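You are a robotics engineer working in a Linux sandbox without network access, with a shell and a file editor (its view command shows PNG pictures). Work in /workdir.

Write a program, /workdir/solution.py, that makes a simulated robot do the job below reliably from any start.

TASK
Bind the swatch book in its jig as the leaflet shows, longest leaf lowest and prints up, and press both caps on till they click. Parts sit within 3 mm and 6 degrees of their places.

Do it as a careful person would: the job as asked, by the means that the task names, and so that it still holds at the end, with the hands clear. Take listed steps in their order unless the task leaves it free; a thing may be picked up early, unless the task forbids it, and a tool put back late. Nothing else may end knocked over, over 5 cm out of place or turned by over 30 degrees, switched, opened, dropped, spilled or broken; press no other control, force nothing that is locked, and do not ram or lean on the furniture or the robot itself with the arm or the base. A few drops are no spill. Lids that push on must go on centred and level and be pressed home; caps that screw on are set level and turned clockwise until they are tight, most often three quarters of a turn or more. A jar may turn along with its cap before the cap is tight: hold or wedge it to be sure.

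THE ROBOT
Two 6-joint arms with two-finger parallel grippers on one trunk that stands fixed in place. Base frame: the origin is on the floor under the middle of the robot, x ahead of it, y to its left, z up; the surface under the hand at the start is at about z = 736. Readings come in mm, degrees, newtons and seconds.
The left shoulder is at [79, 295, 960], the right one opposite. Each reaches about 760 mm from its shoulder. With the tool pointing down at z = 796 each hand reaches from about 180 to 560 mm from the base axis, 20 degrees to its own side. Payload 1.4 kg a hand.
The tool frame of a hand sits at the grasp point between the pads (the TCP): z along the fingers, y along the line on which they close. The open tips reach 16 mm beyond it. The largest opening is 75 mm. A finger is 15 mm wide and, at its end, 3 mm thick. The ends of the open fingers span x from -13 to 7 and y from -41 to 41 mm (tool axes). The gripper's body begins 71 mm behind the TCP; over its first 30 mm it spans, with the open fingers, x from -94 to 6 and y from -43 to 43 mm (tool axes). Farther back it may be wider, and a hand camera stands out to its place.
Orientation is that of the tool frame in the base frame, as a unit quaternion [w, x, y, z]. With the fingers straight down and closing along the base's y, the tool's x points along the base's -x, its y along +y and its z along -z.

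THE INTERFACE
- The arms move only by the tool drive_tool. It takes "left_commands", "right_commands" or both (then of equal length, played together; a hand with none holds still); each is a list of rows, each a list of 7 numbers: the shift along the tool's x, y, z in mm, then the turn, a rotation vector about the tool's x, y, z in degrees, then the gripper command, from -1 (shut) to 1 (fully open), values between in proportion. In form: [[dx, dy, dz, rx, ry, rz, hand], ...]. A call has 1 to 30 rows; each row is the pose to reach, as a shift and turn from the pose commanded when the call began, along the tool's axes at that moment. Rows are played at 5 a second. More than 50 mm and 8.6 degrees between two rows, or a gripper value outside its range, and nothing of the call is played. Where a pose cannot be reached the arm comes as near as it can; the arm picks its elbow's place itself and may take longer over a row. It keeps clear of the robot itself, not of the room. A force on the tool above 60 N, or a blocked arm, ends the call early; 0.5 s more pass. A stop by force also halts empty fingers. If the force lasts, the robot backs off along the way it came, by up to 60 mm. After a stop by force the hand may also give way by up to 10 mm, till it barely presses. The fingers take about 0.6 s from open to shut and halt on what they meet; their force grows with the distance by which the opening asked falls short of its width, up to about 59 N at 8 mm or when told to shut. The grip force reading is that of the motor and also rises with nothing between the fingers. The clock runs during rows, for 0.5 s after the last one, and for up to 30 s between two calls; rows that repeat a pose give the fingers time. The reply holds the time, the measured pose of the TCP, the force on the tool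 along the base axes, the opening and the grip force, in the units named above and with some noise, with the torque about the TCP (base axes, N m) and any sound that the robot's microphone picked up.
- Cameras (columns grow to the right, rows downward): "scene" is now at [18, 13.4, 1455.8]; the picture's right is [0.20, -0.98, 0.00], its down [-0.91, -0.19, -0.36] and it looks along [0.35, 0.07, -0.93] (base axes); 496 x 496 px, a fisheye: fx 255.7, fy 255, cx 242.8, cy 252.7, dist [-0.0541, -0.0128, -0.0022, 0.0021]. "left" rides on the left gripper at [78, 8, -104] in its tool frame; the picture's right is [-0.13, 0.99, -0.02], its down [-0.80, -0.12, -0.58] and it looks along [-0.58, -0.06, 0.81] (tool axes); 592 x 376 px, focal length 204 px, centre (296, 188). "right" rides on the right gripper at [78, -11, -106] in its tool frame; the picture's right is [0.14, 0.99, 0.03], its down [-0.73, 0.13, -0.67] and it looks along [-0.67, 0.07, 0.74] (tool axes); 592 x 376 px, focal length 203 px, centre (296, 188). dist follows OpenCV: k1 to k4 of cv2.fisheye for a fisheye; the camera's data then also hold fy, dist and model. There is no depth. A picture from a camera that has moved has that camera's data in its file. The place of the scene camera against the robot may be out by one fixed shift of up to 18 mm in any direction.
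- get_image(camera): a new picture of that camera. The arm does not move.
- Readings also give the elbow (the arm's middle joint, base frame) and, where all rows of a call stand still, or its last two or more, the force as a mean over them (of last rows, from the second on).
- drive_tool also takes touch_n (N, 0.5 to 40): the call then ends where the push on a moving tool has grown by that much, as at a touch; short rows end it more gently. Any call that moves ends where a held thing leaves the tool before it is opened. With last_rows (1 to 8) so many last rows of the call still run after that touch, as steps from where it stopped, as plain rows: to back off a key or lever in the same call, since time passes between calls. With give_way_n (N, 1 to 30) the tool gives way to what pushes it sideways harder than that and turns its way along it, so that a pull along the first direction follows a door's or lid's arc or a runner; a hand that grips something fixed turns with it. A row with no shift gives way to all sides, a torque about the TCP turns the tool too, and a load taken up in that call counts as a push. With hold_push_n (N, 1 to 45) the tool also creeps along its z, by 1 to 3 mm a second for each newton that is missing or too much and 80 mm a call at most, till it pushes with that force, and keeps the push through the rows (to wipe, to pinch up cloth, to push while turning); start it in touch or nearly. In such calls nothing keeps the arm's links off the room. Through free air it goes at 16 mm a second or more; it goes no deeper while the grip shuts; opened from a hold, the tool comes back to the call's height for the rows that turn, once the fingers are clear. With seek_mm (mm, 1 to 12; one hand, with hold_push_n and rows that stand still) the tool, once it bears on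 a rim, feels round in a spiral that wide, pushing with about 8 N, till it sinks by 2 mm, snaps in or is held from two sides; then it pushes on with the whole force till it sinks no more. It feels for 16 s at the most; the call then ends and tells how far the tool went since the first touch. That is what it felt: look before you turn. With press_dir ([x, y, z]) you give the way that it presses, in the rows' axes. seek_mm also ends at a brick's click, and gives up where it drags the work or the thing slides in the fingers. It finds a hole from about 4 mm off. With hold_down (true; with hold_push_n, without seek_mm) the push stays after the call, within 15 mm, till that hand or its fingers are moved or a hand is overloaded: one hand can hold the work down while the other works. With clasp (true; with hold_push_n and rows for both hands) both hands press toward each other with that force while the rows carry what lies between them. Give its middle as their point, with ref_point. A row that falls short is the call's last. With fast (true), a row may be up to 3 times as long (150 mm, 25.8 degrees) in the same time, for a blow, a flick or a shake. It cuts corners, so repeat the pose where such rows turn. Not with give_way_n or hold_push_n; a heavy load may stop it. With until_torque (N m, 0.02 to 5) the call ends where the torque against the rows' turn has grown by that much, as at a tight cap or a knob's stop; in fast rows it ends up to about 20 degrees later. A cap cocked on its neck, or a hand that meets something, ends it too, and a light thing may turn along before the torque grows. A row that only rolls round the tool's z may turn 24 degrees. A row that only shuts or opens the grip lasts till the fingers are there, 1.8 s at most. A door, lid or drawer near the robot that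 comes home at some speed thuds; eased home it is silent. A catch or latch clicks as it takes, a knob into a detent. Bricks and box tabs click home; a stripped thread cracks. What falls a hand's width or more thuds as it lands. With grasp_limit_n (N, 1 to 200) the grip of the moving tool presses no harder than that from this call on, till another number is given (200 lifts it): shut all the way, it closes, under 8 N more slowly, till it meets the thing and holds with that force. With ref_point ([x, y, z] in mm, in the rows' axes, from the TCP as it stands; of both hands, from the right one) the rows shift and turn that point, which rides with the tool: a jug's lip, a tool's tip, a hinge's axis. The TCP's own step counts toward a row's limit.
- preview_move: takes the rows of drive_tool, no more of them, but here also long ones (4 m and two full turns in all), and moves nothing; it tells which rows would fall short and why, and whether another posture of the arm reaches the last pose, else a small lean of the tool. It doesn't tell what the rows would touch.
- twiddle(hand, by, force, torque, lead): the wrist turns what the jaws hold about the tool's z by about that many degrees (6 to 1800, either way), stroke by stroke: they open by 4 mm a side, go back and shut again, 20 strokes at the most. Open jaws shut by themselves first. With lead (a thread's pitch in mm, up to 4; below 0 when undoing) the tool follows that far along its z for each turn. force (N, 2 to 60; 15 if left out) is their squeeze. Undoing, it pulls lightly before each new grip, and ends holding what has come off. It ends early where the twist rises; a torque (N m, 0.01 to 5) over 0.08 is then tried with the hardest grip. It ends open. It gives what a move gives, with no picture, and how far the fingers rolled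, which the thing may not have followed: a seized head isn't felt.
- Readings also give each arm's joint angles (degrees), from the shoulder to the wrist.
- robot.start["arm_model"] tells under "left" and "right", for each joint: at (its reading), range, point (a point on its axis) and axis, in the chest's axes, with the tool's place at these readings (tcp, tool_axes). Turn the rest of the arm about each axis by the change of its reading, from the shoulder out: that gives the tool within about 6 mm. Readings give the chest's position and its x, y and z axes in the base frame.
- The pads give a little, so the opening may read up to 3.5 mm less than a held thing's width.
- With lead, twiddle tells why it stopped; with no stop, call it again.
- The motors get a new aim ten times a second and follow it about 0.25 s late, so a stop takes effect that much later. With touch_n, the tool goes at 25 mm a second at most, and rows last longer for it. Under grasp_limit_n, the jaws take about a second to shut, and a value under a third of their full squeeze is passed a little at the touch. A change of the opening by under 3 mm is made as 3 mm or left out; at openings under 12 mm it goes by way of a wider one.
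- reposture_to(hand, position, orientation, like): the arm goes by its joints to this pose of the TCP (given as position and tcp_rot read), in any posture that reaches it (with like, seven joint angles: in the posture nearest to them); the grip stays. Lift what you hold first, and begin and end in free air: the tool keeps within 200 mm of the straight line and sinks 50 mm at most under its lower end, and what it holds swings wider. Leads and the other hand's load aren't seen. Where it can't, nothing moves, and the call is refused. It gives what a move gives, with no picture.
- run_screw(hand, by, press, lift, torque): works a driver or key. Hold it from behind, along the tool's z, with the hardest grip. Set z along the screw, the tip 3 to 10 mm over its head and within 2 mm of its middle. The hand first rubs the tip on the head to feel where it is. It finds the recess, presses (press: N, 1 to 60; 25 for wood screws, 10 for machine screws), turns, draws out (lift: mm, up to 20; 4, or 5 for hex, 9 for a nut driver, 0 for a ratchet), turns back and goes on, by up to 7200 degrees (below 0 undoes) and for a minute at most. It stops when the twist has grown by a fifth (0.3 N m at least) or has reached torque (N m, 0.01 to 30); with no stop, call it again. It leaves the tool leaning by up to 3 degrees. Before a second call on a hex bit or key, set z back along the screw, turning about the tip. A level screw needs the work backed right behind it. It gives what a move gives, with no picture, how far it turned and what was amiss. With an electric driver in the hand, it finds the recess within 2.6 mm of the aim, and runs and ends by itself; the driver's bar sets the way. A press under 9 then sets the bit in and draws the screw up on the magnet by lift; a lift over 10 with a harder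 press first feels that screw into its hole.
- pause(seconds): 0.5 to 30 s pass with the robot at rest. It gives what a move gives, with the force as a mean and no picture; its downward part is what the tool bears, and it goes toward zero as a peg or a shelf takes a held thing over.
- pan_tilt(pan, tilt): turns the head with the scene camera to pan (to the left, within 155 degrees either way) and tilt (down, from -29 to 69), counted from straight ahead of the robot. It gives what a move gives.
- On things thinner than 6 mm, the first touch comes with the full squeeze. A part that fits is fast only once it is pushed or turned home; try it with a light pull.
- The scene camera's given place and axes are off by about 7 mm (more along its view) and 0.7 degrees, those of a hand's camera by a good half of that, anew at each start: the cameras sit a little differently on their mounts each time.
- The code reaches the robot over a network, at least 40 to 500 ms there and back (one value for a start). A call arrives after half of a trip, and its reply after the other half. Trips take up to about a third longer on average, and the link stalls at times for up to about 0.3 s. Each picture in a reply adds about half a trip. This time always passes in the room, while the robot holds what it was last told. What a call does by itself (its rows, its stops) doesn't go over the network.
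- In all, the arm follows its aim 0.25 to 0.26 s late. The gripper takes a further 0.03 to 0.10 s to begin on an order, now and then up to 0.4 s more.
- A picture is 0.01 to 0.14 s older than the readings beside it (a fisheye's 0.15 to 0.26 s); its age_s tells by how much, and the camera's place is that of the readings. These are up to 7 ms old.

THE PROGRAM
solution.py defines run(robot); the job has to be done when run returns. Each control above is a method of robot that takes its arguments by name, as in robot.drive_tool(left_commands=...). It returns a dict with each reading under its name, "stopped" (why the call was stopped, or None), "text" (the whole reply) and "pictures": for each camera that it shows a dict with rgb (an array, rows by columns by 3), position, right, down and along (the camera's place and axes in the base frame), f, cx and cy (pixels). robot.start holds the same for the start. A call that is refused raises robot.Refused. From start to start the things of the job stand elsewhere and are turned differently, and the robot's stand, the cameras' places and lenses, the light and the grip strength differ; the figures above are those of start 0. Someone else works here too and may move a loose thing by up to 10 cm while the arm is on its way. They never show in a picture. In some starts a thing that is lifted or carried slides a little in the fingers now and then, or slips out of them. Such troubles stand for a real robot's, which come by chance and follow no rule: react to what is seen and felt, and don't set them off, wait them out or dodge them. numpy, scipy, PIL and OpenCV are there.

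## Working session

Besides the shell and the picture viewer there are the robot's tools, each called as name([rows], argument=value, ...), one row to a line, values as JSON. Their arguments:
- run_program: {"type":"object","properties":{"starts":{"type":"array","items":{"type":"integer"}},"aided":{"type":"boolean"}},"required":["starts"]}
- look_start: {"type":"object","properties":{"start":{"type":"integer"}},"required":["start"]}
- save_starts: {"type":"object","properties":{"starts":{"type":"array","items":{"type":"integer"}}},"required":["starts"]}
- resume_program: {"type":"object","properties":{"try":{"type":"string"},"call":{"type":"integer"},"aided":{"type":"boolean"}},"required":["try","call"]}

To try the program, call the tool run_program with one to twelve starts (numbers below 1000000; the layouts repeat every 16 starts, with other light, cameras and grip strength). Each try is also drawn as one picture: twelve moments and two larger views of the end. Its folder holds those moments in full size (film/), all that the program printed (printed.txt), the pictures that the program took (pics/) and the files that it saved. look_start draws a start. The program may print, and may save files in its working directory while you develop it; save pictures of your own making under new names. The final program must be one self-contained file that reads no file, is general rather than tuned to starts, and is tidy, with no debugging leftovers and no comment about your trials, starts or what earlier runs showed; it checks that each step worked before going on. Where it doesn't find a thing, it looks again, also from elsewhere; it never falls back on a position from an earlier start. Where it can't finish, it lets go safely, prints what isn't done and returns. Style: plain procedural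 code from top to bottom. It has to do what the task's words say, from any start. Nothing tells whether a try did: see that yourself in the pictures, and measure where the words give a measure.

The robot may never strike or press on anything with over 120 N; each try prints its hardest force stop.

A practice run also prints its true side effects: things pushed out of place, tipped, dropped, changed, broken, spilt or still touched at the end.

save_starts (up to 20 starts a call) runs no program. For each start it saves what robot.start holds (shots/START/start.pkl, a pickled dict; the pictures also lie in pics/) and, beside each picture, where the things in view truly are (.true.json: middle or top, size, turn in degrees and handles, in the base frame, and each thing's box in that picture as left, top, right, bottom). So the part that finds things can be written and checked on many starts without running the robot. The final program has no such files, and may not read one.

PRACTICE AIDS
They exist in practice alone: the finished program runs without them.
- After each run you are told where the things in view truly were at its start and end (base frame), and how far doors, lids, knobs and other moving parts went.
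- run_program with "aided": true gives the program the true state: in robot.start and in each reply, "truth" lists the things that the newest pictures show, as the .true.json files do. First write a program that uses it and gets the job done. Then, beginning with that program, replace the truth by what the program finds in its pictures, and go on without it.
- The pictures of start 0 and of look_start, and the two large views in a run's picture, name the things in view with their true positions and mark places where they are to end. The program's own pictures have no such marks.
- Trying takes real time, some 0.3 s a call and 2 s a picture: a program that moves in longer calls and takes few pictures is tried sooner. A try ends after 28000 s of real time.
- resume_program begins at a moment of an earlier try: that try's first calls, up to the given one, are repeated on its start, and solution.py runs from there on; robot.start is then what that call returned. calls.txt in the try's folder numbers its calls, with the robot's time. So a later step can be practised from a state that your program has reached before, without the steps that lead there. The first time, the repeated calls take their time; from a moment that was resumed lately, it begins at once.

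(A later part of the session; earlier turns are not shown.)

```bash
cd /workdir; cat dev/kin.py dev/vis.py; cat dev/setup.py
```

```text
"""Bind the swatch book: lower the leaves over the posts, longest first, then set both caps and press them on.

The head's camera finds things roughly; the hands' cameras guide every grip and every move onto the posts. What can't
be taken to the posts in one grip is put down beside the jig and gripped anew. Each step is checked by sight, by the
fingers' opening or by the cap's click, and is tried again if it did not work."""
import itertools
import re

import cv2
import numpy as np
from scipy.optimize import least_squares
from scipy.spatial.transform import Rotation

HANDS = ("left", "right")
SIDE = {"left": 1, "right": -1}
UP = np.array([0.0, 0.0, 1.0])

# ---------------------------------------------------------------- poses (4 x 4, mm, degrees)


def pose(shift=(0, 0, 0), turn=(0, 0, 0)):
    T = np.eye(4)
    T[:3, :3] = cv2.Rodrigues(np.radians(np.array(turn, float)))[0]
    T[:3, 3] = shift
    return T


def inv(T):
    return np.linalg.inv(T)


def put(T, points):
    return np.asarray(points, float) @ T[:3, :3].T + T[:3, 3]


def turn_of(T):
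    return np.degrees(Rotation.from_matrix(T[:3, :3]).as_rotvec())


def heading_of(T):
    return np.degrees(np.arctan2(T[1, 0], T[0, 0]))


def levelled(T):
    return pose(T[:3, 3], (0, 0, heading_of(T)))


def norm(v):
    return float(np.linalg.norm(v))


# ---------------------------------------------------------------- the arms' geometry


def arm_links(model, chest):
    point, axis = np.array(model["point"]), np.array(model["axis"])
    wrist = point[5] + axis[5] * (axis[5] @ (point[4] - point[5]))
    fore = point[4] - point[3]
    return {
        "base": np.array([*point[0, :2], point[1, 2]]) + chest,
        "offset": norm((point[1] - point[0])[:2]),
        "upper": norm(point[3] - point[1]),
        "fore": norm(fore),
        "bend": model["at"][1] + model["at"][3] - np.degrees(np.arccos(fore[2] / norm(fore))),
        "wrist": norm(wrist - point[4]),
        "tool": np.array(model["tool_axes"]) @ (model["tcp"] - wrist),
    }


def forward(arm, q):
    T = pose(arm["base"], (0, 0, q[0])) @ pose((arm["offset"], 0, 0), (0, q[1], 0))
    T = T @ pose((0, 0, arm["upper"]), (0, q[2] - arm["bend"], 0))
    T = T @ pose((0, 0, arm["fore"]), (0, q[3] + arm["bend"], 0))
    T = T @ pose((0, 0, arm["wrist"]), (q[4], 0, 0)) @ pose(turn=(0, 0, q[5]))
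    return T @ pose(arm["tool"])


def slopes(arm, q, carried=np.eye(4)):
    """How a pose that the tool carries shifts and turns (rows) for a degree of each joint (columns)."""
    T, *moved = (forward(arm, q + step) @ carried for step in [0, *np.eye(6) / 100])
    return 100 * np.column_stack([np.r_[(M - T)[:3, 3], turn_of(M @ inv(T))] for M in moved])


def joints_for(arm, T, error=0):
    """Joint readings for a tool pose, and how far (about degrees) it lies inside the arm's limits."""
    w = T[:3, 3] - T[:3, :3] @ arm["tool"] - arm["base"]
    swing = np.degrees(np.arctan2(w[1], w[0]))
    M = pose(turn=(0, 0, -swing)) @ T
    pitch = np.arctan2(M[0, 2], M[2, 2]) % (2 * np.pi)
    lean, roll = np.degrees([np.arcsin(np.clip(-M[1, 2], -1, 1)), np.arctan2(M[1, 0], M[1, 1])])
    out = np.hypot(w[0], w[1]) - arm["offset"] - arm["wrist"] * np.sin(pitch)
    up = w[2] - arm["wrist"] * np.cos(pitch)
    a, b, span = arm["upper"], arm["fore"], np.hypot(out, up)
    elbow = np.arccos(np.clip((span**2 - a * a - b * b) / (2 * a * b), -1, 1))
    lift = np.arctan2(out, up) - np.arctan2(b * np.sin(elbow), a + b * np.cos(elbow))
    lift, elbow = np.degrees(lift), np.degrees(elbow) + arm["bend"]
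    q = np.array([swing, lift, elbow, np.degrees(pitch) - lift - elbow, lean, roll]) - error
    room = min((a + b - span) / 3, (out - 110) / 3, 153 - q[2], 88 - abs(q[3]), 88 - abs(q[4]), 118 - abs(q[5]))
    return q, room
# ---------------------------------------------------------------- pictures

OPEN = 75.0
# Outline of a finger in the tool frame, y counted from its pad: the outer edge down to the tip, then the inner one.
FINGER = np.array([(6, 22.5, -50), (5.75, 7.35, -13.47), (5.52, 2.6, 13.86), (5.52, 0, 13.86), (-6.73, -0.39, 12.54),
                   (-44.8, 1.72, -30)])


def camera_pose(picture):
    T = pose(picture["position"])
    T[:3, :3] = Rotation.from_matrix(np.column_stack([picture[k] for k in ("right", "down", "along")])).as_matrix()
    return T


def pixels(view, points):
    """Where points of the camera's frame lie in its picture."""
    if "dist" in view:
        r = np.hypot(points[..., 0], points[..., 1]) + 1e-9
        t = np.arctan2(r, points[..., 2])
        gain = t * (1 + sum(k * t ** (2 * i + 2) for i, k in enumerate(view["dist"]))) / r
    else:
        gain = 1 / np.maximum(points[..., 2], 1)
    centre = np.array([view["cx"], view["cy"]]) - 0.5
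    return points[..., :2] * gain[..., None] * [view["f"], view.get("fy", view["f"])] + centre


def sample(image, uv, how=cv2.INTER_CUBIC):
    uv = np.clip(uv, -9, 999).astype(np.float32)
    return cv2.remap(image, uv[..., 0], uv[..., 1], how)


def ramp(value, zero, one):
    return np.clip((value - zero) / (one - zero), 0, 1)


def hide(mask, uv, margin=2):
    corners = [np.round(uv).astype(np.int32)]
    cv2.fillPoly(mask, corners, 0)
    cv2.polylines(mask, corners, True, 0, 2 * margin)


def beside_gripper(view, mount, width):
    """1 where a hand's camera sees past its own gripper."""
    mask = np.ones(view["rgb"].shape[:2], np.float32)
    finger = np.vstack([[(6, 25, -66), (6, 25, -54)], FINGER, [(-85, 2, -75)]]) + [0, width / 2, 0]
    body = [(6, -75, -62), (6, 75, -62), (6, 75, -105), (6, -75, -105)]
    for outline in (finger, finger * [1, -1, 1], body):
        hide(mask, pixels(view, put(inv(mount), outline)))
    return mask


def plane_pixels(view, x, y, z):
    """Pixels of points of the base frame, and which of them the view shows."""
    points = put(inv(view["pose"]), np.dstack([x, y, z + 0 * x]))
    uv = pixels(view, points)
    return uv, sample(view["clear"], uv, cv2.INTER_NEAREST) * (points[..., 2] > 30)


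def table_colour(view, table):
    uv, seen = plane_pixels(view, *np.meshgrid(np.arange(240, 700, 6.0), np.arange(-600, 600, 6.0)), table)
    rgb = sample(cv2.blur(view["rgb"], (3, 3)), uv)[seen > 0] + 1.0
    if len(rgb) < 200:
        rgb = view["rgb"][view["clear"] > 0] + 1.0
    pale = rgb.min(1) / rgb.max(1)
    rgb = rgb[pale >= min(0.62, np.median(pale))]
    return np.median(rgb[rgb.sum(1) >= 0.6 * np.percentile(rgb.sum(1), 90)], 0)


def likeness(view, kind):
    """How much (0 to 1) each pixel has this kind of colour."""
    hue, sat, val = cv2.split(cv2.cvtColor(cv2.GaussianBlur(view["colour"], (0, 0), 0.6), cv2.COLOR_RGB2HSV))
    if kind in HUES:
        middle, spread, least_sat, least_val = HUES[kind]
        off = abs((hue - middle + 180) % 360 - 180)
        return (ramp(off, spread + 4, spread - 4) * ramp(sat, 0.7 * least_sat, 1.3 * least_sat)
                * ramp(val, 0.8 * least_val, 1.2 * least_val))
    if kind == "dark":
        return ramp(val, 0.62, 0.48) * ramp(sat * val, 0.17, 0.1)
    if kind == "pale":
        return ramp(val, 0.55, 0.75) * ramp(sat, 0.25, 0.15)
    if kind == "coloured":
        return 1 - likeness(view, "pale")
    if kind == "tinted":
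        return ramp(sat, 0.17, 0.28)
    grey = view["colour"].min(2)
    if kind == "clutter":
        edges = cv2.morphologyEx(cv2.GaussianBlur(grey, (0, 0), 1), cv2.MORPH_GRADIENT, np.ones((3, 3)))
        return np.maximum(ramp(edges, 0.08, 0.16), ramp(sat, 0.2, 0.3))
    patch = np.ones((5, 5) if "dist" in view else (15, 15))
    if kind == "lilac":
        blue = cv2.GaussianBlur(view["colour"][..., 2] - view["colour"][..., 1], (0, 0), 0.7)
        return ramp(cv2.morphologyEx(np.maximum(blue, -0.03), cv2.MORPH_TOPHAT, patch), 0.025, 0.1)
    paper = cv2.morphologyEx(cv2.blur(grey, (2, 2)), cv2.MORPH_CLOSE, patch)
    return ramp(grey / (paper + 0.01), 0.95, 0.7) * ramp(paper, 0.65, 0.85)


# Hue, its spread, least saturation and least brightness, with the table taken as white.
HUES = {"purple": (266, 27, 0.22, 0.25), "teal": (183, 24, 0.22, 0.3), "red": (354, 21, 0.4, 0.4),
        "yellow": (52, 18, 0.42, 0.75), "wood": (28, 24, 0.2, 0.25)}


def soft(view, kind):
    return cv2.GaussianBlur(likeness(view, kind), (0, 0), 1)


def match(view, boxes, z, xs, ys, headings, step=2.5, count=1):
    """Best (score, pose) of a flat thing at height z. A box is: kind of colour, x from, x to, y from, y to, weight."""
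    x, y = np.meshgrid(np.arange(xs[0] - 150, xs[1] + 150, step), np.arange(ys[0] - 150, ys[1] + 150, step))
    uv, seen = plane_pixels(view, x, y, z)
    maps = {kind: (sample(likeness(view, kind), uv, cv2.INTER_LINEAR) * seen + 0.3 * (1 - seen)).astype(np.float32)
            for kind in {box[0] for box in boxes}}
    middle = (min(box[1] for box in boxes) + max(box[2] for box in boxes)) / 2
    n = int(max(np.hypot(abs(box[i] - middle), box[k]) for box in boxes for i in (1, 2) for k in (3, 4)) / step) + 1
    grid = np.dstack([*np.meshgrid(*[np.arange(-n, n + 1) * step] * 2), np.zeros((2 * n + 1,) * 2)])
    best, turn = np.full(x.shape, -9.0), np.zeros(x.shape)
    for heading in headings:
        u, v, _ = put(pose((middle, 0, 0), (0, 0, -heading)), grid).transpose(2, 0, 1)
        kernels = dict.fromkeys(maps, 0)
        for kind, x0, x1, y0, y1, weight in boxes:
            inside = ramp(np.minimum(u - x0, x1 - u), -step / 2, step / 2)
            inside = inside * ramp(np.minimum(v - y0, y1 - v), -step / 2, step / 2)
            kernels[kind] = kernels[kind] + weight * inside / inside.sum()
        score = sum(cv2.filter2D(maps[kind], -1, kernels[kind]) for kind in maps)
        turn[score > best] = heading
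        best = np.maximum(best, score)
    best[(x < xs[0]) | (x > xs[1]) | (y < ys[0]) | (y > ys[1])] = -9
    best -= 1 - cv2.blur(seen.astype(np.float32), (n, n))
    found = []
    for _ in range(count):
        i = np.unravel_index(best.argmax(), best.shape)
        found.append((best[i], pose((x[i], y[i], z), (0, 0, turn[i])) @ pose((-middle, 0, 0))))
        best[np.hypot(x - x[i], y - y[i]) < 25] = -9
    return found


def box_score(view, boxes, T):
    """The score of match for one pose in the camera's frame."""
    maps, score = {kind: likeness(view, kind) for kind in {box[0] for box in boxes}}, 0
    for kind, x0, x1, y0, y1, weight in boxes:
        x, y = np.meshgrid(np.arange(x0 + 0.5, x1, 1.5), np.arange(y0 + 0.5, y1, 1.5))
        uv = pixels(view, put(T, np.dstack([x, y, 0 * x])))
        seen = sample(view["clear"], uv, cv2.INTER_NEAREST)
        score += weight * (sample(maps[kind], uv, cv2.INTER_LINEAR) * seen).sum() / (seen.sum() + 1)
    return score


def strokes(corners, length=6.0, trim=1.5):
    """A line through the corners, cut into short strokes (n x 2 x 3)."""
    parts = []
    for a, b in zip(np.array(corners, float), np.array(corners[1:], float)):
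        span = norm(b - a)
        points = a + (b - a) * np.linspace(trim, span - trim, max(1, round(span / length)) + 1)[:, None] / span
        parts.append(np.stack([points[:-1], points[1:]], 1))
    return np.concatenate(parts)


def oblong(x0, x1, half, z=0.0):
    return np.array([(x1, half, z), (x1, -half, z), (x0, -half, z), (x0, half, z), (x1, half, z)])


def ring(x, y, z, radius, count=12):
    t = np.linspace(2 * np.pi, 0, count + 1)
    return np.column_stack([x + radius * np.cos(t), y + radius * np.sin(t), z + 0 * t])


def drum(radii, heights):
    return np.concatenate([ring(0, 0, z, radius, 16)[1:] for radius, z in zip(radii, heights)])


def silhouette(T, points, length=4):
    """The strokes round the points of a thing that stands at T in the camera's frame."""
    seen = put(T, points)
    hull = cv2.convexHull((seen[:, :2] / seen[:, 2:]).astype(np.float32), returnPoints=False)[:, 0]
    return strokes(points[[*hull, hull[0]]], length, 0)


def find_edges(image, clear, ends, reach):
    """For strokes in a picture: the edge point near each, the stroke's outward normal, and the edge's contrast."""
    along = ends[:, 1] - ends[:, 0]
    normal = along[:, ::-1] * [1, -1] / (np.linalg.norm(along, axis=1)[:, None] + 1e-9)
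    offsets = np.arange(-reach - 1, reach + 1.01, 0.25)
    line = ends[:, :1] + along[:, None] * np.linspace(0.07, 0.93, 7)[:, None]
    uv = (line[:, :, None] + normal[:, None, None] * offsets[:, None]).reshape(-1, len(offsets), 2)
    profile = sample(image, uv).reshape(len(ends), 7, len(offsets), -1).mean(1)
    seen = sample(clear, uv, cv2.INTER_NEAREST).reshape(len(ends), 7, -1).min(1)
    fall = profile[:, :-6] - profile[:, 6:]
    fall = fall[..., 0] if image.ndim == 2 else np.linalg.norm(fall, axis=2)
    before, here, after, offsets = fall[:, :-2], fall[:, 1:-1], fall[:, 2:], offsets[4:-4]
    score = here * (here >= before) * (here > after) * seen[:, :-8] * seen[:, 8:] * (1 - 0.4 * (offsets / reach) ** 2)
    i = np.arange(len(ends)), score.argmax(1)
    shift = offsets[i[1]] + 0.125 * (before[i] - after[i]) / np.minimum(before[i] - 2 * here[i] + after[i], -1e-6)
    good = score[i] > 0
    return ends.mean(1) + normal * (shift * good)[:, None], normal, here[i] * good


def fit(view, outline, spread, image, reaches, start=None, clear=None, contrast=0.12):
    """Numbers x (near 0 by spread) that lay the strokes outline(x) on edges, and which strokes found theirs."""
    x = np.zeros(len(spread)) if start is None else start
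    clear = view["clear"] if clear is None else clear
    for reach in reaches:
        point, normal, strength = find_edges(image, clear, pixels(view, outline(x)), reach)
        slack = 0.1 + 0.15 * reach
        gaps, *nudged = [((pixels(view, outline(x + step)).mean(1) - point) * normal).sum(1)
                         for step in [0, *np.diag(spread) / 1000]]
        slope, step = (np.array(nudged) - gaps).T * 1000, np.zeros(len(x))
        for width in (6 * slack, 3 * slack, 1.5 * slack, 1.5 * slack):
            weight = ramp(strength, contrast / 2, 2 * contrast) / np.hypot(1, (gaps + slope @ step) / width) / slack
            pull = slope.T * weight**2
            step = -np.linalg.solve(pull @ slope + np.eye(len(x)), pull @ gaps + x / spread)
        x, gaps = x + step * spread, gaps + slope @ step
    seen = sample(clear, pixels(view, outline(x)), cv2.INTER_NEAREST).min(1) > 0
    return x, np.where(seen, (abs(gaps) < 2 * slack) & (strength > contrast), np.nan)


def rim(T, edges, depth):
    """The top edges of a slab at T in the camera's frame; where a side face shows, its lower edge instead."""
    along = edges[:, 1] - edges[:, 0]
    to_camera = inv(T)[:3, 3] - edges[:, 0]
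    shows = along[:, 0] * to_camera[:, 1] > along[:, 1] * to_camera[:, 0]
    return edges - shows[:, None, None] * depth * UP


def fit_mount(views, mount):
    """Where a hand's camera truly sits on the tool, from the outline of the open fingers in its pictures."""
    edges = np.concatenate([strokes(FINGER[:3], 8, 2), strokes(FINGER[2:4], 8, 0.4), strokes(FINGER[3:5], 4, 2),
                            strokes(FINGER[4:], 8, 3)]) + [0, OPEN / 2, 0]
    edges = np.concatenate([edges[:, ::-1], edges * [1, -1, 1]])
    darkness = -np.mean([view["colour"].mean(2) for view in views], 0)
    x, _ = fit(views[0], lambda x: put(inv(pose(x[:3]) @ mount @ pose(turn=x[3:])), edges),
               np.array([3, 2, 4, 0.3, 0.3, 0.3]), darkness, (14, 8, 4, 3, 2, 2), clear=np.ones_like(darkness))
    return pose(x[:3]) @ mount @ pose(turn=x[3:])
# ---------------------------------------------------------------- getting to know the place


def find_jig(job):
    for pan, tilt in (0, 60), (20, 55), (-20, 55), (0, 68):
        job["robot"].pan_tilt(pan=pan, tilt=tilt)
        view = survey(job)
        T = match(view, JIG_BOXES, job["table"] + 8, (200, 750), (-400, 400), range(0, 180, 3), 3)[0][1]
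        view["jig"], quality = fit_jig(view, inv(view["pose"]) @ T, (10, 10, 5, 0.3, 0.3, 4), (4, 2))
        if quality > 0.5:
            job["jig"] = levelled(view["pose"] @ view["jig"])
            return view
    raise Setback("the jig was not found")


def look_at_jig(job, arm, turn, height):
    """A list of the one view that shows the jig from this side, or else an empty one."""
    x, y, z = middle = job["jig"][:3, 3]
    try:
        view = look_down(job, arm, middle, 180 + bearing(arm, middle) + turn, height, -10, 8)
    except Setback as setback:
        say('SETBACK', setback)  #D
        print(f"looking at the jig: {setback}")
        return []
    T = match(view, JIG_BOXES, z, (x - 50, x + 50), (y - 50, y + 50), heading_of(job["jig"]) + np.arange(-12, 13, 3))
    view["jig"], quality = fit_jig(view, inv(view["pose"]) @ T[0][1], (20, 20, 20, 5, 5, 5), (18, 12, 8, 4, 2))
    say('jig view', arm['hand'], quality)  #D
    return [view] if quality > 0.55 else []


def calibrate(job, scene):
    """The jig is level and of known size: views of it tell by how much each arm's joints and cameras read wrong."""
    middle, sightings = job["jig"][:3, 3], []
    for arm in job["arms"][::-1]:
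        views = []
        for turn, height in (100, 70), (35, 130), (-35, 70), (-100, 130), (0, 100), (70, 100), (-70, 100):
            if len(views) < 4:
                views += look_at_jig(job, arm, turn, height)
        if len(views) < 3:
            raise Setback("the jig was not seen from close by")
        arm["mount"] = fit_mount(views, arm["given_mount"])
        say('mount', (arm['mount'] - arm['given_mount'])[:3, 3])  #D
        sightings += [(arm, view) for view in views]

    def misfit(x):
        job["jig"] = pose(middle + x[12:15], (0, 0, heading_of(scene["pose"] @ scene["jig"]) + x[15]))
        job["arms"][0]["error"], job["arms"][1]["error"] = x[:6], x[6:12]
        gaps = [inv(job["jig"]) @ forward(arm, view["joints"] + arm["error"]) @ arm["mount"] @ view["jig"]
                for arm, view in sightings]
        spread = 2 * [0.5, 1.6, 2.4, 2.7, 1.4, 2] + [8, 8, 10, 0.5]
        return np.concatenate([np.r_[D[:3, 3] / 2, turn_of(D) / 0.6] for D in gaps] + [x / spread])

    x = least_squares(misfit, np.zeros(16), loss="soft_l1").x
    say('calib', x, misfit(x).std())  #D
    misfit(x)
    job["table"] = job["jig"][2, 3] - BOARD_THICK
    job["head_error"] = job["jig"] @ inv(levelled(scene["pose"] @ scene["jig"]))
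    scene["pose"] = job["head_error"] @ scene["pose"]
    job["leaflet"] = leaflet_outline(scene, job["table"], heading_of(job["jig"]))


def nearest_arm(job, point):
    return min(job["arms"], key=lambda arm: norm(arm["base"] - point))


def set_size(job, size):
    job["size"] = size
    job["book"][2, 3] = FENCE if size > RECESS else 0


def shift_book(job, x, y):
    """Note that the posts stand here in the jig's frame. Pushed aside, they swing the back cover about its far end."""
    _, home_y, heading = job["home"]
    job["book"] = pose((x, y, job["book"][2, 3]), (0, 0, heading + np.degrees((y - home_y) / (2 * POST_X))))


def middle_of(job, name):
    return np.array([job["size"] * (HEAD - LEAVES[name][0] / 2), 0, 0])


def outline_of(job, name, depth):
    return job["size"] * oblong(HEAD - LEAVES[name][0], HEAD, HALF, -depth)


def seat(job, name):
    """Where a leaf belongs, in the jig's frame."""
    return raised(job["book"], job["size"] * (COVER_THICK + THICK * (1 + list(LEAVES).index(name))))


def tips(job):
    """The point midway between the posts' tips, in the jig's frame."""
    return raised(job["book"], job["size"] * POST_TOP)


def see_tips(job, view, reach=8, anchored=False):
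    """Note where the bare posts now stand, since the back cover can shift in the jig.

    Along the jig that takes a view of its end, unless one from close by has just anchored it."""
    free = job["leaves"] and job["size"] * (POST_TOP - COVER_THICK - THICK * job["leaves"])
    seen, quality = fit_tips(view, job["size"], view["jig"] @ tips(job), reach, free, job["bare"])
    x, y, _ = (inv(view["jig"]) @ seen)[:3, 3]
    view["tips"] = seen, job["size"], free, list(job["bare"])  #D
    say(' tips', (inv(view["jig"]) @ seen)[:2, 3], quality, shows_end(view, view["jig"]).all())  #D
    if quality > 0.35:
        shift_book(job, x if anchored or shows_end(view, view["jig"]).all() else job["book"][0, 3], y)
    return quality > 0.35


def see_jig(job, arm, view):
    """Find the jig in a view, and note where it lies by this arm's readings in this posture."""
    rise = 3 if arm["jig"] is job["jig"] else 1
    for spread, reaches in ((3, 3, rise, 0.5, 0.5, 0.7), (8, 4)), ((8, 8, 2.5 * rise, 1, 1, 2), (16, 10, 6, 3)):
        view["jig"], quality = fit_jig(view, inv(view["pose"]) @ levelled(arm["jig"]), spread, reaches)
        view["book"] = job.get("book", UP).copy(), job.get("size")  #D
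        view["jq"] = quality  #D
        if quality > 0.7:
            break
    if quality < 0.5:
        say('jig quality', quality)  #D
        raise Setback("the jig is not where it was expected")
    arm["jig"] = view["pose"] @ view["jig"]
    return view


def visit_jig(job, arm, T):
    go(job, arm, T)
    arm["jig"] = job["jig"]
    return see_jig(job, arm, look(job, arm))


def inspect(job, point, height, back):
    """A view of a point of the jig's frame, with the jig found in it."""
    point = put(job["jig"], point)
    arm = nearest_arm(job, point)
    arm["jig"] = job["jig"]
    return see_jig(job, arm, look_down(job, arm, point, heading_of(job["jig"]), height, back))


def views_of_posts(job):
    """Views of the posts from above, from one place after another."""
    return (inspect(job, tips(job)[:3, 3], height, back) for height, back in ((35, 30), (25, 40), (50, 20)))


def find_posts(job):
    """Measure the back cover and the tips of its posts against the jig, at whichever end of it they stand."""
    for height in 70, 70, 90, 90, 55, 55:
        try:
            cover, size = fit_cover(inspect(job, (POST_X, 0, POST_TOP), height, 45))
            job["book"] = cover @ pose((size * POST_X, 0, 0))
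            job["home"] = [*job["book"][:2, 3], heading_of(cover)]
            set_size(job, size)
            say('cover', six(job["book"]), size, LOG[-1]['jq'])  #D
            if any(see_tips(job, view) for view in views_of_posts(job)):
                job["home"][0] = job["book"][0, 3]
                return
        except Setback as setback:
            say('SETBACK', setback)  #D
            print(f"looking for the posts: {setback}")
        job["jig"] = job["jig"] @ pose(turn=(0, 0, 180))
    raise Setback("the posts were not found")


def find_book(job):
    """Measure anew where the book lies, by its uppermost leaf, if a try that failed may have shifted it."""
    jostled, job["jostled"] = job["jostled"], False
    for view in views_of_posts(job) if jostled else ():
        if job["leaves"]:
            name, jig = list(LEAVES)[job["leaves"] - 1], view["pose"] @ view["jig"]
            x, y, z = put(jig @ seat(job, name), middle_of(job, name))
            headings = heading_of(jig @ job["book"]) + np.arange(-14, 15, 2)
            T = match(view, leaf_boxes(name, job["size"]), z, (x - 45, x + 45), (y - 45, y + 45), headings, 2.0)[0][1]
            seen, quality = fit_leaf(view, name, job["size"], inv(view["pose"]) @ T, 6, [0], 0.3)
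            place = inv(view["jig"]) @ seen
            say('book', quality, six(inv(seat(job, name)) @ place))  #D
            if quality < 0.6:
                continue
            slack = np.clip(heading_of(inv(place) @ job["book"]), -1.5, 1.5)
            job["home"] = [*place[:2, 3], heading_of(place) + slack]
            shift_book(job, *place[:2, 3])
        if see_tips(job, view, 4 if job["leaves"] else 16):
            return
```

```bash
cd /workdir; cat dev/things.py; cat build.sh; ls -d runs/071*; cat runs/071_start3033/printed.txt; cat runs/071_start3038/printed.txt
```

```text
# ---------------------------------------------------------------- what the things look like

# The leaves in binding order: length, colour of the print. A leaf's frame lies on its upper face midway between the
# holes, x toward the head. These are the measures at size 1; the size of the set is measured against the jig.
LEAVES = {"floral leaf": (215, "purple"), "striped leaf": (180, "teal"), "spotted leaf": (145, "red"),
          "zigzag leaf": (110, "yellow"), "title cover": (75, None)}
HEAD, HALF, THICK, HOLE_Y, HOLE_R = 13.0, 27.0, 3.9, 14.0, 3.5
PAIR = np.array([(0, HOLE_Y, 0), (0, -HOLE_Y, 0)])


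def leaf_boxes(name, size):
    length, colour = LEAVES[name]
    tail = HEAD - length
    holes = [("ink", -3, 3, y - 3, y + 3, 0.12) for y in (-HOLE_Y, HOLE_Y)]
    if colour:
        boxes = [(colour, tail, -HEAD, -HALF, HALF, 1.2), (colour, tail, HEAD, HALF + 1, HALF + 10, -0.4),
                 (colour, tail, HEAD, -HALF - 10, -HALF - 1, -0.4), (colour, tail - 10, tail, -HALF, HALF, -0.2),
                 (colour, -HEAD, HEAD, -HALF, HALF, -0.2), ("pale", -HEAD, HEAD, -HALF, HALF, 0.1)]
    else:
        boxes = [("pale", tail, HEAD, -HALF, HALF, 0.4), ("coloured", tail + 6, HEAD - 4, 4 - HALF, HALF - 4, -1),
                 ("pale", tail, HEAD, HALF + 1, HALF + 9, -0.2), ("pale", tail, HEAD, -HALF - 9, -HALF - 1, -0.2),
                 ("lilac", tail - 1, tail + 4, -HALF, HALF, 0.5), ("lilac", tail - 14, tail - 4, -HALF, HALF, -0.5),
                 ("lilac", tail + 6, -19, -14, -6, 0.6), ("lilac", tail + 6, HEAD, -3, HALF, -1),
                 ("ink", tail + 6, -19, -13, -7, 0.3), ("ink", tail + 6, -19, 2, 7, 0.2),
                 ("ink", tail + 8, -8, 11, 23, -0.4), ("ink", -11, 10, -8, 8, -0.3)]
    return [(kind, *(size * v for v in box), weight) for kind, *box, weight in boxes + holes]


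def hole_strokes(size):
    return size * np.concatenate([strokes(ring(0, y, 0, HOLE_R)[::-1], trim=0) for y in (HOLE_Y, -HOLE_Y)])


def leaf_strokes(name, size):
    """The edges on a leaf's upper face; the rims of the holes come last."""
    length, colour = LEAVES[name]
    line = -HEAD if colour else HEAD - length + 2.7
    lines = [oblong(HEAD - length, HEAD, HALF), [(line, HALF, 0), (line, -HALF, 0)]]
    return np.concatenate([size * strokes(corners, 10) for corners in lines] + [hole_strokes(size)])


def fit_pose(view, T, edges, spread, image, reaches, start=None, **options):
    """Refine a thing's pose in the camera's frame. T is what is expected, give or take spread (mm and degrees)."""
    step = np.eye(4) if start is None else inv(T) @ start
    x, found = fit(view, lambda x: put(T @ pose(x[:3], x[3:]), edges), np.array(spread, float), image, reaches,
                   np.r_[step[:3, 3], turn_of(step)], **options)
    return T @ pose(x[:3], x[3:]), found


def share(found, least=10):
    return np.nansum(found) / max(least, np.isfinite(found).sum())


def onto_spots(view, T, image, centres, radii, reach, step=1.0):
    """T (camera's frame) slid in its plane to where round spots are darker than all about them, and by how much."""
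    shifts = np.array([(x, y, 0) for x, y in itertools.product(*[np.arange(-r, r + step / 2, step) for r in reach])])
    depths = []
    for centre in centres:
        points = np.vstack([ring(*centre, radii[0], 5)] + [ring(*centre, radius) for radius in radii[1:]])
        uv = pixels(view, put(T, shifts[:, None] + points))
        values = np.where(sample(view["clear"], uv, cv2.INTER_NEAREST), sample(image, uv), np.nan)
        depths.append(np.fmax(np.sort(values[:, 6:], 1)[:, 1:4].mean(1) - values[:, :5].mean(1), 0))
    score = np.min(depths, 0) + 0.3 * np.max(depths, 0) - 0.002 * np.linalg.norm(shifts, axis=1)
    return T @ pose(shifts[score.argmax()]), score.max()


def fit_leaf(view, name, size, guess, reach, tilts, sway=1.0):
    """Pose of a leaf in the camera's frame, and how well (0 to 1) its outline, holes and print fit."""
    grey, edges, holes = view["colour"].min(2), leaf_strokes(name, size), hole_strokes(size)
    smooth = cv2.GaussianBlur(grey, (0, 0), 1)
    guess = onto_spots(view, guess, smooth, size * PAIR, (2.2, 6.5, 9), (reach, min(reach, 9)))[0]
    fits = []
    for roll, pitch in itertools.product(tilts, tilts):
        T = guess @ pose(turn=(roll, pitch, 0))
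        if reach:
            T = fit_pose(view, T, holes, (3, 3, 6, 0.1, 0.1, 3), grey, (4, 2), contrast=0.08)[0]
        T, found = fit_pose(view, T, edges, (3, 3, 5, sway, sway, 2), view["colour"], (4, 2.5, 1.5), contrast=0.08)
        fits.append((T, 0.6 * share(found[:-24], 15) + 0.4 * share(found[-24:], 24) - np.hypot(roll, pitch) / 400))
        if fits[-1][1] > 0.92:
            break
    T, quality = max(fits, key=lambda fit: fit[1])
    view["print"] = box_score(view, leaf_boxes(name, size), T)  #D
    return T, min(quality, 0.3 + box_score(view, leaf_boxes(name, size), T))


def leaf_near(view, name, size, guess, held=False):
    """Like fit_leaf, searching no farther from the guess than it has to. In the fingers a leaf hardly tilts."""
    seen, quality = None, -9
    for reach, tilts, enough in (0, (0,), 0.85), (10, (0,), 0.5 if held else 0.7), (16, (0, 7, -7, 15, -15), 0):
        other, better = fit_leaf(view, name, size, guess, reach, tilts, 0.3 if held else 1.0)
        if better > quality + 0.06:
            seen, quality = other, better
        if quality > enough:
            break
    view["leaf"] = name, seen, size  #D
    view["q"] = quality  #D
    return seen, quality


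def spot_leaf(view, name, size, near, radius):
    """Pose (base frame) and fit of a leaf whose middle lies within radius of a place: flat, tilted or propped up."""
    (x, y, z), (length, colour) = near, LEAVES[name]
    about = pose((-size * (length if colour else length - 2 * HEAD), 0, 0), (0, 0, 180))
    middle = np.array([size * (HEAD - length / 2), 0, 0])
    seen, quality = None, -9
    for rise, pitches, tilts, enough in ((0, [0], [0], 0.88), (0, [0], [0, 7, -7, 15, -15, 25, -25], 0.8),
                                        (20, [0, 12, -12, 24, -24, 36, -36], [0, 7, -7], 0)):
        T = match(view, leaf_boxes(name, size), z + rise, (x - radius, x + radius), (y - radius, y + radius),
                  range(0, 360, 4), 2.0)[0][1]
        guesses = [X @ pose(middle, (0, pitch, 0)) @ pose(-middle) for X in (T, T @ about) for pitch in pitches]
        other, better = max((fit_leaf(view, name, size, inv(view["pose"]) @ guess, 16, tilts) for guess in guesses),
                            key=lambda fit: fit[1])
        if better > quality + 0.06:
            seen, quality = other, better
        if quality > enough:
            break
    return view["pose"] @ seen, quality


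# The jig's frame lies in the middle of its board's upper face, x toward the posts.
BOARD_X, BOARD_Y, BOARD_THICK, SCREW = 133.4, 45.5, 6.0, (126.5, 29.85, 0.5)
END = np.array([(BOARD_X, SCREW[1], 0), (BOARD_X, -SCREW[1], 0)])
JIG_BOXES = [("dark", -105, 105, -27, 27, 1), ("dark", -138, 138, -46, 46, -0.7), ("wood", -138, 138, 33, 46, 0.5),
             ("wood", -138, 138, -46, -33, 0.5), ("wood", 122, 138, -46, 46, 0.25), ("wood", -138, -122, -46, 46, 0.25)]


def fit_jig(view, guess, spread, reaches):
    """Pose of the jig in the camera's frame, from its board's outline and screws, and how well it fits."""
    edges, wood = rim(guess, strokes(oblong(-BOARD_X, BOARD_X, BOARD_Y), 8, 3), BOARD_THICK), view["wood"]
    starts = [fit_pose(view, guess, edges, spread, wood, reaches)[0]]
    screws = [screw for screw in oblong(-SCREW[0], *SCREW)[:4] if put(starts[0], screw)[2] < 260]
    if screws:
        starts.insert(0, onto_spots(view, starts[0], wood, screws, (2, 5.6), (reaches[0], 1))[0])
    edges = np.concatenate([edges] + [strokes(ring(*screw, 4), trim=0) for screw in screws])
    fits = [fit_pose(view, guess, edges, spread, view["colour"], (3, 2, 1.5), start) for start in starts]
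    return max(((T, share(found, 20)) for T, found in fits), key=lambda fit: fit[1])


def shows_end(view, jig):
    """Whether a picture holds each of the screws beyond the posts, which fix the jig's place along its length."""
    return pixels(view, put(jig, END))[:, 1] > 4


# The back cover: half its length and width, its thickness; its posts' place from its middle, height and radius.
COVER_X, COVER_Y, COVER_THICK, POST_X, POST_TOP, POST_R = 112.5, 30.0, 5.0, 96.0, 34.0, 2.75
RECESS, FENCE = 1.016, 4.0  # a cover above this size lies on top of the jig's fences


def fit_cover(view):
    """Pose of the back cover in the jig's frame, and its size. Wood in a shadow is as dark, but not as grey."""
    def outline(x):
        return put(view["jig"] @ pose((x[0], x[1], 6), (0, 0, x[2])), (1 + x[3]) * edges)

    edges, spread = strokes(oblong(-COVER_X, COVER_X, COVER_Y), 10, 3), np.array([12, 12, 4, 0.05])
    x, _ = fit(view, outline, spread, soft(view, "dark") * (1 - soft(view, "tinted")), (30, 20, 12, 8, 4))
    x, _ = fit(view, outline, spread, soft(view, "dark"), (3, 2), x)
    return pose((x[0], x[1], 0), (0, 0, x[2])), 1 + x[3]


def find_skew(view, T, image, near, far, half, reach):
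    """By how many degrees a bright strip is turned about the origin of T, by its edges from near to far behind that."""
    x, y, side = (v.ravel() for v in np.meshgrid(np.linspace(-far, -near, 16), (0.5, 1, 2, 3), (1, -1)))
    turns = np.arange(-reach, reach, 0.1)
    poses = [T @ pose(turn=turn * UP) for turn in turns]
    inside, outside = (pixels(view, np.array([put(X, np.c_[x, side * out, 0 * x]) for X in poses]))
                       for out in (half - y, half + y))
    seen = sample(view["clear"], inside, cv2.INTER_NEAREST) * sample(view["clear"], outside, cv2.INTER_NEAREST)
    return turns[((sample(image, inside) - sample(image, outside)) * seen).sum(1).argmax()]


def fit_tips(view, size, guess, reach, height, which):
    """Pose (camera's frame) of the point midway between the posts' tips, and how well they show.

    The posts are brighter than the back cover, and darker than paper that lies this height below their tips. The shiny
    tips themselves may be either."""
    grey = np.log(cv2.GaussianBlur(view["colour"].mean(2), (0, 0), 0.5) + 0.1)
    gradient = np.dstack(np.gradient(grey)[::-1]) * view["clear"][..., None]
    gradient /= np.hypot(np.linalg.norm(gradient, axis=2, keepdims=True), 0.08)
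    shifts = np.array([(x, y, 0) for x, y in itertools.product(np.arange(-reach, reach + 0.1, 0.2), repeat=2)])

    def darker_within(edges):
        ends = pixels(view, put(guess, edges))
        normal = (ends[:, 1] - ends[:, 0])[:, ::-1] * [1, -1]
        found = sample(gradient, pixels(view, put(guess, shifts[:, None] + edges.mean(1))), cv2.INTER_LINEAR)
        return (found * normal).sum((1, 2)) / np.linalg.norm(normal, axis=1).sum()

    score, radii = -0.01 * np.linalg.norm(shifts, axis=1), size * np.array([1.5, POST_R, 3.2 if height else POST_R])
    for centre in size * PAIR[list(which)]:
        shank = darker_within(silhouette(guess, centre + drum(radii, (0, -2.5, -height or -10)), 1))
        tip = darker_within(strokes(ring(*centre, radii[0]), trim=0))
        score += (0.7 * shank + np.maximum(-0.6 * tip, 0.25 * tip) if height else -0.5 * (shank + tip)) / len(which)
    best = shifts[score.argmax()]
    rival = score[np.linalg.norm(shifts - best, axis=1) > 1.6].max()
    return guess @ pose(best), min(score.max(), 4 * (score.max() - rival))


# A cap's frame lies under its middle, z up. Its tumble is the angle by which its dome has fallen from z toward x.
CAP_R, CAP_SIDE, CAP_TOP = 8.0, 12.0, 14.0
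CAP_BOXES = [("purple", -7, 7, -7, 7, 1.3), ("purple", -24, 24, -24, 24, -2)]


def on_cap(points, size, tumble):
    """Where points that are given for an upright cap of size 1 lie on this one."""
    height = CAP_R if tumble == 90 else CAP_TOP / 2
    return size * put(pose(height * UP, (0, tumble, 0)), points - CAP_TOP / 2 * UP)


def cap_body(size, tumble):
    return on_cap(drum((CAP_R, CAP_R, 5.5, 2), (0, CAP_SIDE, 13.1, CAP_TOP)), size, tumble)


def fit_cap(view, body, guess, spread, reaches):
    purple = soft(view, "purple")
    T = fit_pose(view, guess, silhouette(guess, body), spread, purple, reaches)[0]
    T, found = fit_pose(view, guess, silhouette(T, body), spread, view["colour"], (2, 1.5), T)
    within = 0.65 * silhouette(T, body) + 0.35 * body.mean(0)
    return T, share(found) * sample(purple, pixels(view, put(T, within))).mean()


def fit_tumble(view, size, place):
    """Pose (camera's frame), tumble and fit of a cap that may have fallen over. Upside down, it shows its dark hole."""
    fits = []
    for tumble, heading in [(0, 0)] + [(90, heading) for heading in range(0, 360, 30)]:
        body = cap_body(size, tumble)
        T, quality = fit_cap(view, body, place @ pose(turn=heading * UP), (5, 5, 5, 0.5, 0.5, 10), (4, 3))
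        hole, face = (sample(view["colour"], pixels(view, put(T, [ring(0, 0, size * CAP_TOP, r)]))) for r in (1, 5.5))
        if not tumble and hole.mean() < 0.6 * np.median(face.mean(2)):
            return T, 180, quality
        ends = pixels(view, put(T, silhouette(T, body, 2)))
        edge, _, contrast = find_edges(view["colour"], view["clear"], ends, 2)
        gaps = np.where(contrast > 0.1, np.minimum(np.linalg.norm(edge - ends.mean(1), axis=1), 1.5), 1.5)
        fits.append((gaps.mean() + 0.1 * (tumble > 0), T, tumble, quality))
    view["gaps"] = fits[0][0], min(f[0] for f in fits[1:]) - 0.1  #D
    return min(fits, key=lambda fit: fit[0])[1:]


def spot_cap(view, size, near, radius):
    """Pose (base frame), tumble and fit of a cap within radius of a place, on the table or on something there."""
    (x, y, z), fits = near, []
    for height in 0, 12, 24, 36:
        T = match(view, CAP_BOXES, z + height + 8, (x - radius, x + radius), (y - radius, y + radius), [0], 1.5)[0][1]
        guess = inv(view["pose"]) @ T @ pose(-8 * UP)
        seen, _ = fit_cap(view, cap_body(size, 0), guess, (9, 9, 5, 0.5, 0.5, 0.01), (6, 3))
        seen, tumble, quality = fit_tumble(view, size, seen)
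        fits.append((view["pose"] @ seen, tumble, quality - 0.1 * (height > 0)))
        if quality > 0.9:
            break
    return max(fits, key=lambda fit: fit[2])


def leaflet_outline(view, table, heading):
    """The part of the table's plane that the leaflet hides, found by its two small pictures of the bound book."""
    x, y = np.meshgrid(np.arange(350, 950, 3.0), np.arange(-500, 500, 3.0))
    uv, _ = plane_pixels(view, x, y, table)
    colours = [cv2.blur(sample(likeness(view, kind), uv), (3, 3)) for kind in ("red", "teal")]
    near = np.min([cv2.dilate(colour, np.ones((13, 13))) for colour in colours], 0)
    points = np.dstack([x, y])[near > max(0.1, near.max() / 3)]
    if not len(points):
        return None
    spread, axes = np.linalg.eigh(np.cov(points.T, bias=True))
    if spread[1] > 30**2:
        heading = np.degrees(np.arctan2(*axes[::-1, 1])) % 180
    corners = strokes([(-160, 50, 0), (345, 50, 0), (450, -500, 0), (-240, -500, 0), (-160, 50, 0)], 50, 0)[:, 0]
    return put(pose((*(points.min(0) + points.max(0)) / 2, table), (0, 0, heading)), corners)
#!/bin/bash
cd /workdir/dev; python3 - "$@" <<'P'
import sys
open('/workdir/solution.py','w').write('\n\n\n'.join(open(f+'.py').read().strip('\n') for f in ['kin','vis','things','move']+sys.argv[1:])+'\n')
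P
python3 -m py_compile /workdir/solution.py
runs/071_start3029
runs/071_start3030
runs/071_start3031
runs/071_start3032
runs/071_start3033
runs/071_start3034
runs/071_start3035
runs/071_start3036
runs/071_start3037
runs/071_start3038
runs/071_start3039
runs/071_start3040
striped leaf: stopped in row 7 (left hand): the held thing left the tool; the commanded pose is now the measured one
zigzag leaf: stopped in row 11 (left hand): the held thing left the tool; the commanded pose is now the measured one
Traceback (most recent call last):
  File "solution.py", line 1950, in run
    bind_leaf(job, name)
    ~~~~~~~~~^^^^^^^^^^^
  File "solution.py", line 1601, in bind_leaf
    place, view = find_leaf(job, name, place)
                  ~~~~~~~~~^^^^^^^^^^^^^^^^^^
  File "solution.py", line 1354, in find_leaf
    view = look_down(job, arm, middle, heading_of(guess), height, 30 + middle_of(job, name)[0])
  File "solution.py", line 914, in look_down
    go(job, arm, T)
    ~~^^^^^^^^^^^^^
  File "solution.py", line 904, in go
    travel(arm, T, job["table"] + 85)
    ~~~~~~^^^^^^^^^^^^^^^^^^^^^^^^^^^
  File "solution.py", line 859, in travel
    follow(arm, lines(way_out(arm, tool(arm), height + 40, True)), 3)
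    ~~~~~~^^^^^^^^^^^^^^^^^^^^^^^^^^^^^^^^^^^^^^^^^^^^^^^^^^^^^^^^^^^
  File "solution.py", line 735, in follow
    play(arm, aims, hold)
    ~~~~^^^^^^^^^^^^^^^^^
  File "solution.py", line 711, in play
    for aim in np.clip(aims, *RANGE):
               ~~~~~~~^^^^^^^^^^^^^^
ValueError: operands could not be broadcast together with shapes (0,) (6,) (6,) 
striped leaf: not where it was expected
striped leaf: not where it was expected
striped leaf: not where it was expected
striped leaf: not where it was expected
title cover: not where it was expected
title cover: not where it was expected
title cover: not where it was expected
title cover: not where it was expected
title cover: not where it was expected
title cover: not where it was expected
title cover: not where it was expected
title cover: not where it was expected
The book is bound, and both caps have clicked.
```

```bash
cd /workdir; cat dev/pics.py dev/raw.py dev/ed.py; ls runs/071_start3038 runs/071_start3038/pics | head -30; ls runs/071_start3038/pics | wc -l; wc -l runs/071_start3038/calls.txt; head -30 runs/071_start3038/calls.txt | cut -c1-200
```

```text
# pics.py RUN from to [step] [z] : sheet of the saved pictures by call number
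import sys,os,re,cv2,numpy as np
d=f'/workdir/runs/{sys.argv[1]}/'; a,b=int(sys.argv[2]),int(sys.argv[3]); st=int(sys.argv[4]) if len(sys.argv)>4 else 1; z=len(sys.argv)>5
t={int(l.split()[0]):l.split()[1] for l in open(d+'calls.txt') if l[0].isdigit()}
fs=sorted((int(f.split('_')[0]),f) for f in os.listdir(d+'pics') if f.endswith('png')); fs=[f for f in fs if a<=f[0]<=b][::st][:12]
ims=[]
for n,f in fs:
    im=cv2.imread(d+'pics/'+f); h,w=im.shape[:2]
    im=cv2.resize(im[0:210,w//2-140:w//2+140] if z and w>500 else im[0:315,w//2-210:w//2+210] if w>500 else im[90:330,90:410],(420,315),interpolation=cv2.INTER_CUBIC)
    cv2.putText(im,f'{n} {t.get(n)}s {f[-9:-4]}',(3,14),0,0.5,(0,255,255),1); ims.append(im)
while len(ims)%3: ims.append(0*ims[0])
cv2.imwrite('/workdir/pics/a.png',np.vstack([np.hstack(ims[i:i+3]) for i in range(0,len(ims),3)])); print([n for n,f in fs])
# views from the saved pictures of a run without a log
from vt import *
import json,os
for _f in 'vis','things','move','setup','hand','leaves','caps': exec(open(f'/workdir/dev/{_f}.py').read())
np.set_printoptions(precision=2,suppress=True,linewidth=170)
def say(*a): print(*a)
def six(D): return np.r_[D[:3,3],turn_of(D)].round(1)
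class Fake:
    def __init__(s,run):
        s.d=f'/workdir/runs/{run}/pics/'; s.start=pickle.load(open(f'/workdir/shots/{run.split("start")[1]}/start.pkl','rb')); s.n=0
        s.fs=dict(sorted((int(f.split('_')[0]),f) for f in os.listdir(s.d) if f.endswith('png')))
    def pan_tilt(s,**k): pass
    def get_image(s,camera):
        s.n=min(n for n in s.fs if n>s.n); f=s.fs[s.n]; assert camera in f,(f,camera)
        v=json.load(open(s.d+f[:-3]+'json')); v['rgb']=cv2.imread(s.d+f)[...,::-1].copy(); return dict(pictures={camera:v},text='')
def park(job,arm): pass
def look_down(job,arm,*a,**k): arm['width']=75; return look(job,arm)
def rebuild(run):
    r=Fake(run); job={"robot": r, "table": 740.0, "head_error": np.eye(4), "leaflet": None, "widths": [], "heard": [],"tried": [], "searched": [], "leaves": 0, "bare": [0, 1], "tumble": 0}
    job["arms"]=[new_arm(r,h,job["heard"]) for h in HANDS]; calibrate(job,find_jig(job)); return job
def sub(f,a,b,new):
    s=open(f).read(); i=s.index(a); k=s.index(b,i+1) if b else len(s); open(f,'w').write(s[:i]+new+s[k:])
def rep(f,a,b):
    s=open(f).read(); assert a in s,a; open(f,'w').write(s.replace(a,b))
def fun(f,new):
    "replace the function of the same name"
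    import re
    s=open(f).read(); new=new.strip('\n'); i=s.index(new[:new.index('(')+1]); m=re.search(r'\n\n\n(?=\S)',s[i:]); open(f,'w').write(s[:i]+new+(s[i+m.start():] if m else '\n'))
runs/071_start3038:
calls.txt
film
film.png
pics
printed.txt
solution.py

runs/071_start3038/pics:
000_left.json
000_left.png
000_right.json
000_right.png
000_scene.json
000_scene.png
009_scene.json
009_scene.png
015_right.json
015_right.png
018_right.json
018_right.png
022_right.json
022_right.png
025_right.json
025_right.png
034_left.json
034_left.png
037_left.json
037_left.png
043_left.json
372
930 runs/071_start3038/calls.txt
1 1.2 s pan_tilt
2 7.8 s drive_tool
3 8.7 s drive_tool
4 15.4 s drive_tool
5 17.5 s drive_tool
6 18.4 s drive_tool
7 18.6 s get_image
8 26.0 s drive_tool
9 32.7 s drive_tool
10 33.6 s drive_tool
11 33.8 s get_image
12 39.1 s drive_tool
13 39.3 s get_image
14 46.2 s drive_tool
15 50.9 s drive_tool
16 51.1 s get_image
17 57.0 s drive_tool
18 57.2 s get_image
19 64.1 s drive_tool
20 69.7 s drive_tool
21 70.6 s drive_tool
22 77.3 s drive_tool
23 81.4 s drive_tool
24 81.6 s get_image
25 86.5 s drive_tool
26 86.7 s get_image
27 93.6 s drive_tool
28 98.7 s drive_tool
29 99.6 s reposture_to
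30 99.8 s get_image
```

save_starts(starts=[3038])

```text
shots/3038: start.pkl, pics/000_scene.true.json, pics/000_right.true.json, pics/000_left.true.json
```

```bash
cd /workdir; ls runs/071_start3038/pics/*.png | sed 's/.*\///; s/.png//' | sort -n | tr '\n' ' '; echo; tail -1 runs/071_start3038/calls.txt; for r in runs/071_*; do echo $r $(tail -1 $r/calls.txt); done; cat shots/3038/pics/000_scene.true.json | tr -d ' \n' | cut -c1-2500
```

```text
000_left 000_right 000_scene 009_scene 015_right 018_right 022_right 025_right 034_left 037_left 043_left 046_left 048_left 051_left 058_scene 062_left 066_left 069_left 072_left 075_left 080_left 083_left 087_left 090_left 094_left 097_left 102_left 104_left 106_left 111_left 117_scene 120_right 125_scene 132_right 136_right 140_right 143_right 145_right 149_right 161_right 173_left 183_right 194_left 204_right 228_right 231_right 240_right 248_left 256_right 264_left 270_right 284_right 287_right 299_left 306_left 309_left 311_left 314_left 317_left 320_left 326_left 329_left 331_left 336_left 342_scene 345_left 348_left 351_left 354_left 357_left 361_left 364_left 367_left 371_left 377_left 379_left 381_left 386_left 391_scene 394_left 397_left 400_left 402_left 405_left 408_left 412_left 415_left 419_left 422_left 424_left 426_left 431_left 436_scene 439_right 443_scene 447_right 450_right 453_right 456_right 458_right 461_right 469_right 476_left 484_right 491_left 499_right 515_left 524_right 531_left 538_right 546_left 553_right 573_left 581_right 589_left 596_right 603_left 611_right 624_right 627_right 639_left 646_left 649_left 651_left 654_left 657_left 660_left 667_left 670_left 673_left 675_left 677_left 680_left 684_left 692_right 696_scene 699_left 703_left 706_left 709_left 711_left 714_left 717_left 719_left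 722_left 725_left 731_left 736_left 742_left 745_left 748_left 751_left 756_left 759_left 761_left 765_left 768_left 771_left 774_left 777_left 780_left 784_left 794_left 800_scene 805_right 908_left 911_left 913_left 916_left 919_left 921_left 924_left 927_left 933_left 938_left 940_left 942_left 949_left 952_left 955_left 959_left 963_left 969_left 972_left 982_left 990_right 
930 2014.2 s drive_tool
runs/071_start3029 812 1126.1 s drive_tool
runs/071_start3030 656 1200.5 s drive_tool
runs/071_start3031 575 1351.8 s drive_tool
runs/071_start3032 568 1633.5 s drive_tool
runs/071_start3033 454 701.9 s preview_move
runs/071_start3034 647 1303.1 s drive_tool
runs/071_start3035 613 1509.5 s drive_tool
runs/071_start3036 700 1661.0 s drive_tool
runs/071_start3037 637 1561.1 s drive_tool
runs/071_start3038 930 2014.2 s drive_tool
runs/071_start3039 821 1764.5 s drive_tool
runs/071_start3040 987 1244.8 s drive_tool
{"time_s":0.0,"things":[{"name":"floralswatchleaf","centre":[455.0,244.0,760.0],"size":[228.0,57.0,4.0],"yaw":-62.0,"tilt":0,"foot_top_z":[758.0,763.0],"box":[179,173,249,203]},{"name":"stripedswatchleaf","centre":[386.0,-241.0,760.0],"size":[191.0,57.0,4.0],"yaw":82.0,"tilt":0,"foot_top_z":[758.0,762.0],"box":[327,216,383,251]},{"name":"spottedswatchleaf","centre":[539.0,289.0,760.0],"size":[154.0,57.0,4.0],"yaw":-62.0,"tilt":0,"foot_top_z":[758.0,763.0],"box":[187,156,231,179]},{"name":"zigzagswatchleaf","centre":[371.0,199.0,760.0],"size":[117.0,57.0,4.0],"yaw":-62.0,"tilt":0,"foot_top_z":[758.0,763.0],"box":[199,198,240,224]},{"name":"titlecover","centre":[471.0,-255.0,760.0],"size":[79.0,57.0,4.0],"yaw":-99.0,"tilt":0,"foot_top_z":[758.0,762.0],"box":[362,206,373,223]},{"name":"postcap","centre":[304.0,-202.0,744.0],"size":[17.0,17.0,15.0],"yaw":29.0,"tilt":0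,"foot_top_z":[737.0,752.0]},{"name":"postcap","centre":[412.0,95.0,744.0],"size":[17.0,17.0,15.0],"yaw":-7.0,"tilt":0,"foot_top_z":[737.0,752.0]},{"name":"longleafrest","centre":[455.0,244.0,748.0],"size":[76.0,287.0,21.0],"yaw":-62.0,"tilt":0,"foot_top_z":[737.0,758.0],"box":[197,158,237,230]},{"name":"backcover","centre":[475.0,-11.0,765.0],"size":[238.0,64.0,36.0],"yaw":-93.0,"tilt":0,"foot_top_z":[747.0,783.0],"box":[253,181,325,213]},{"name":"shortleafrest","centre":[430.0,-247.0,747.0],"size":[79.0,177.0,21.0],"yaw":-98.0,"tilt":0,"foot_top_z":[737.0,758.0],"box":[354,203,371,252]}]}
```

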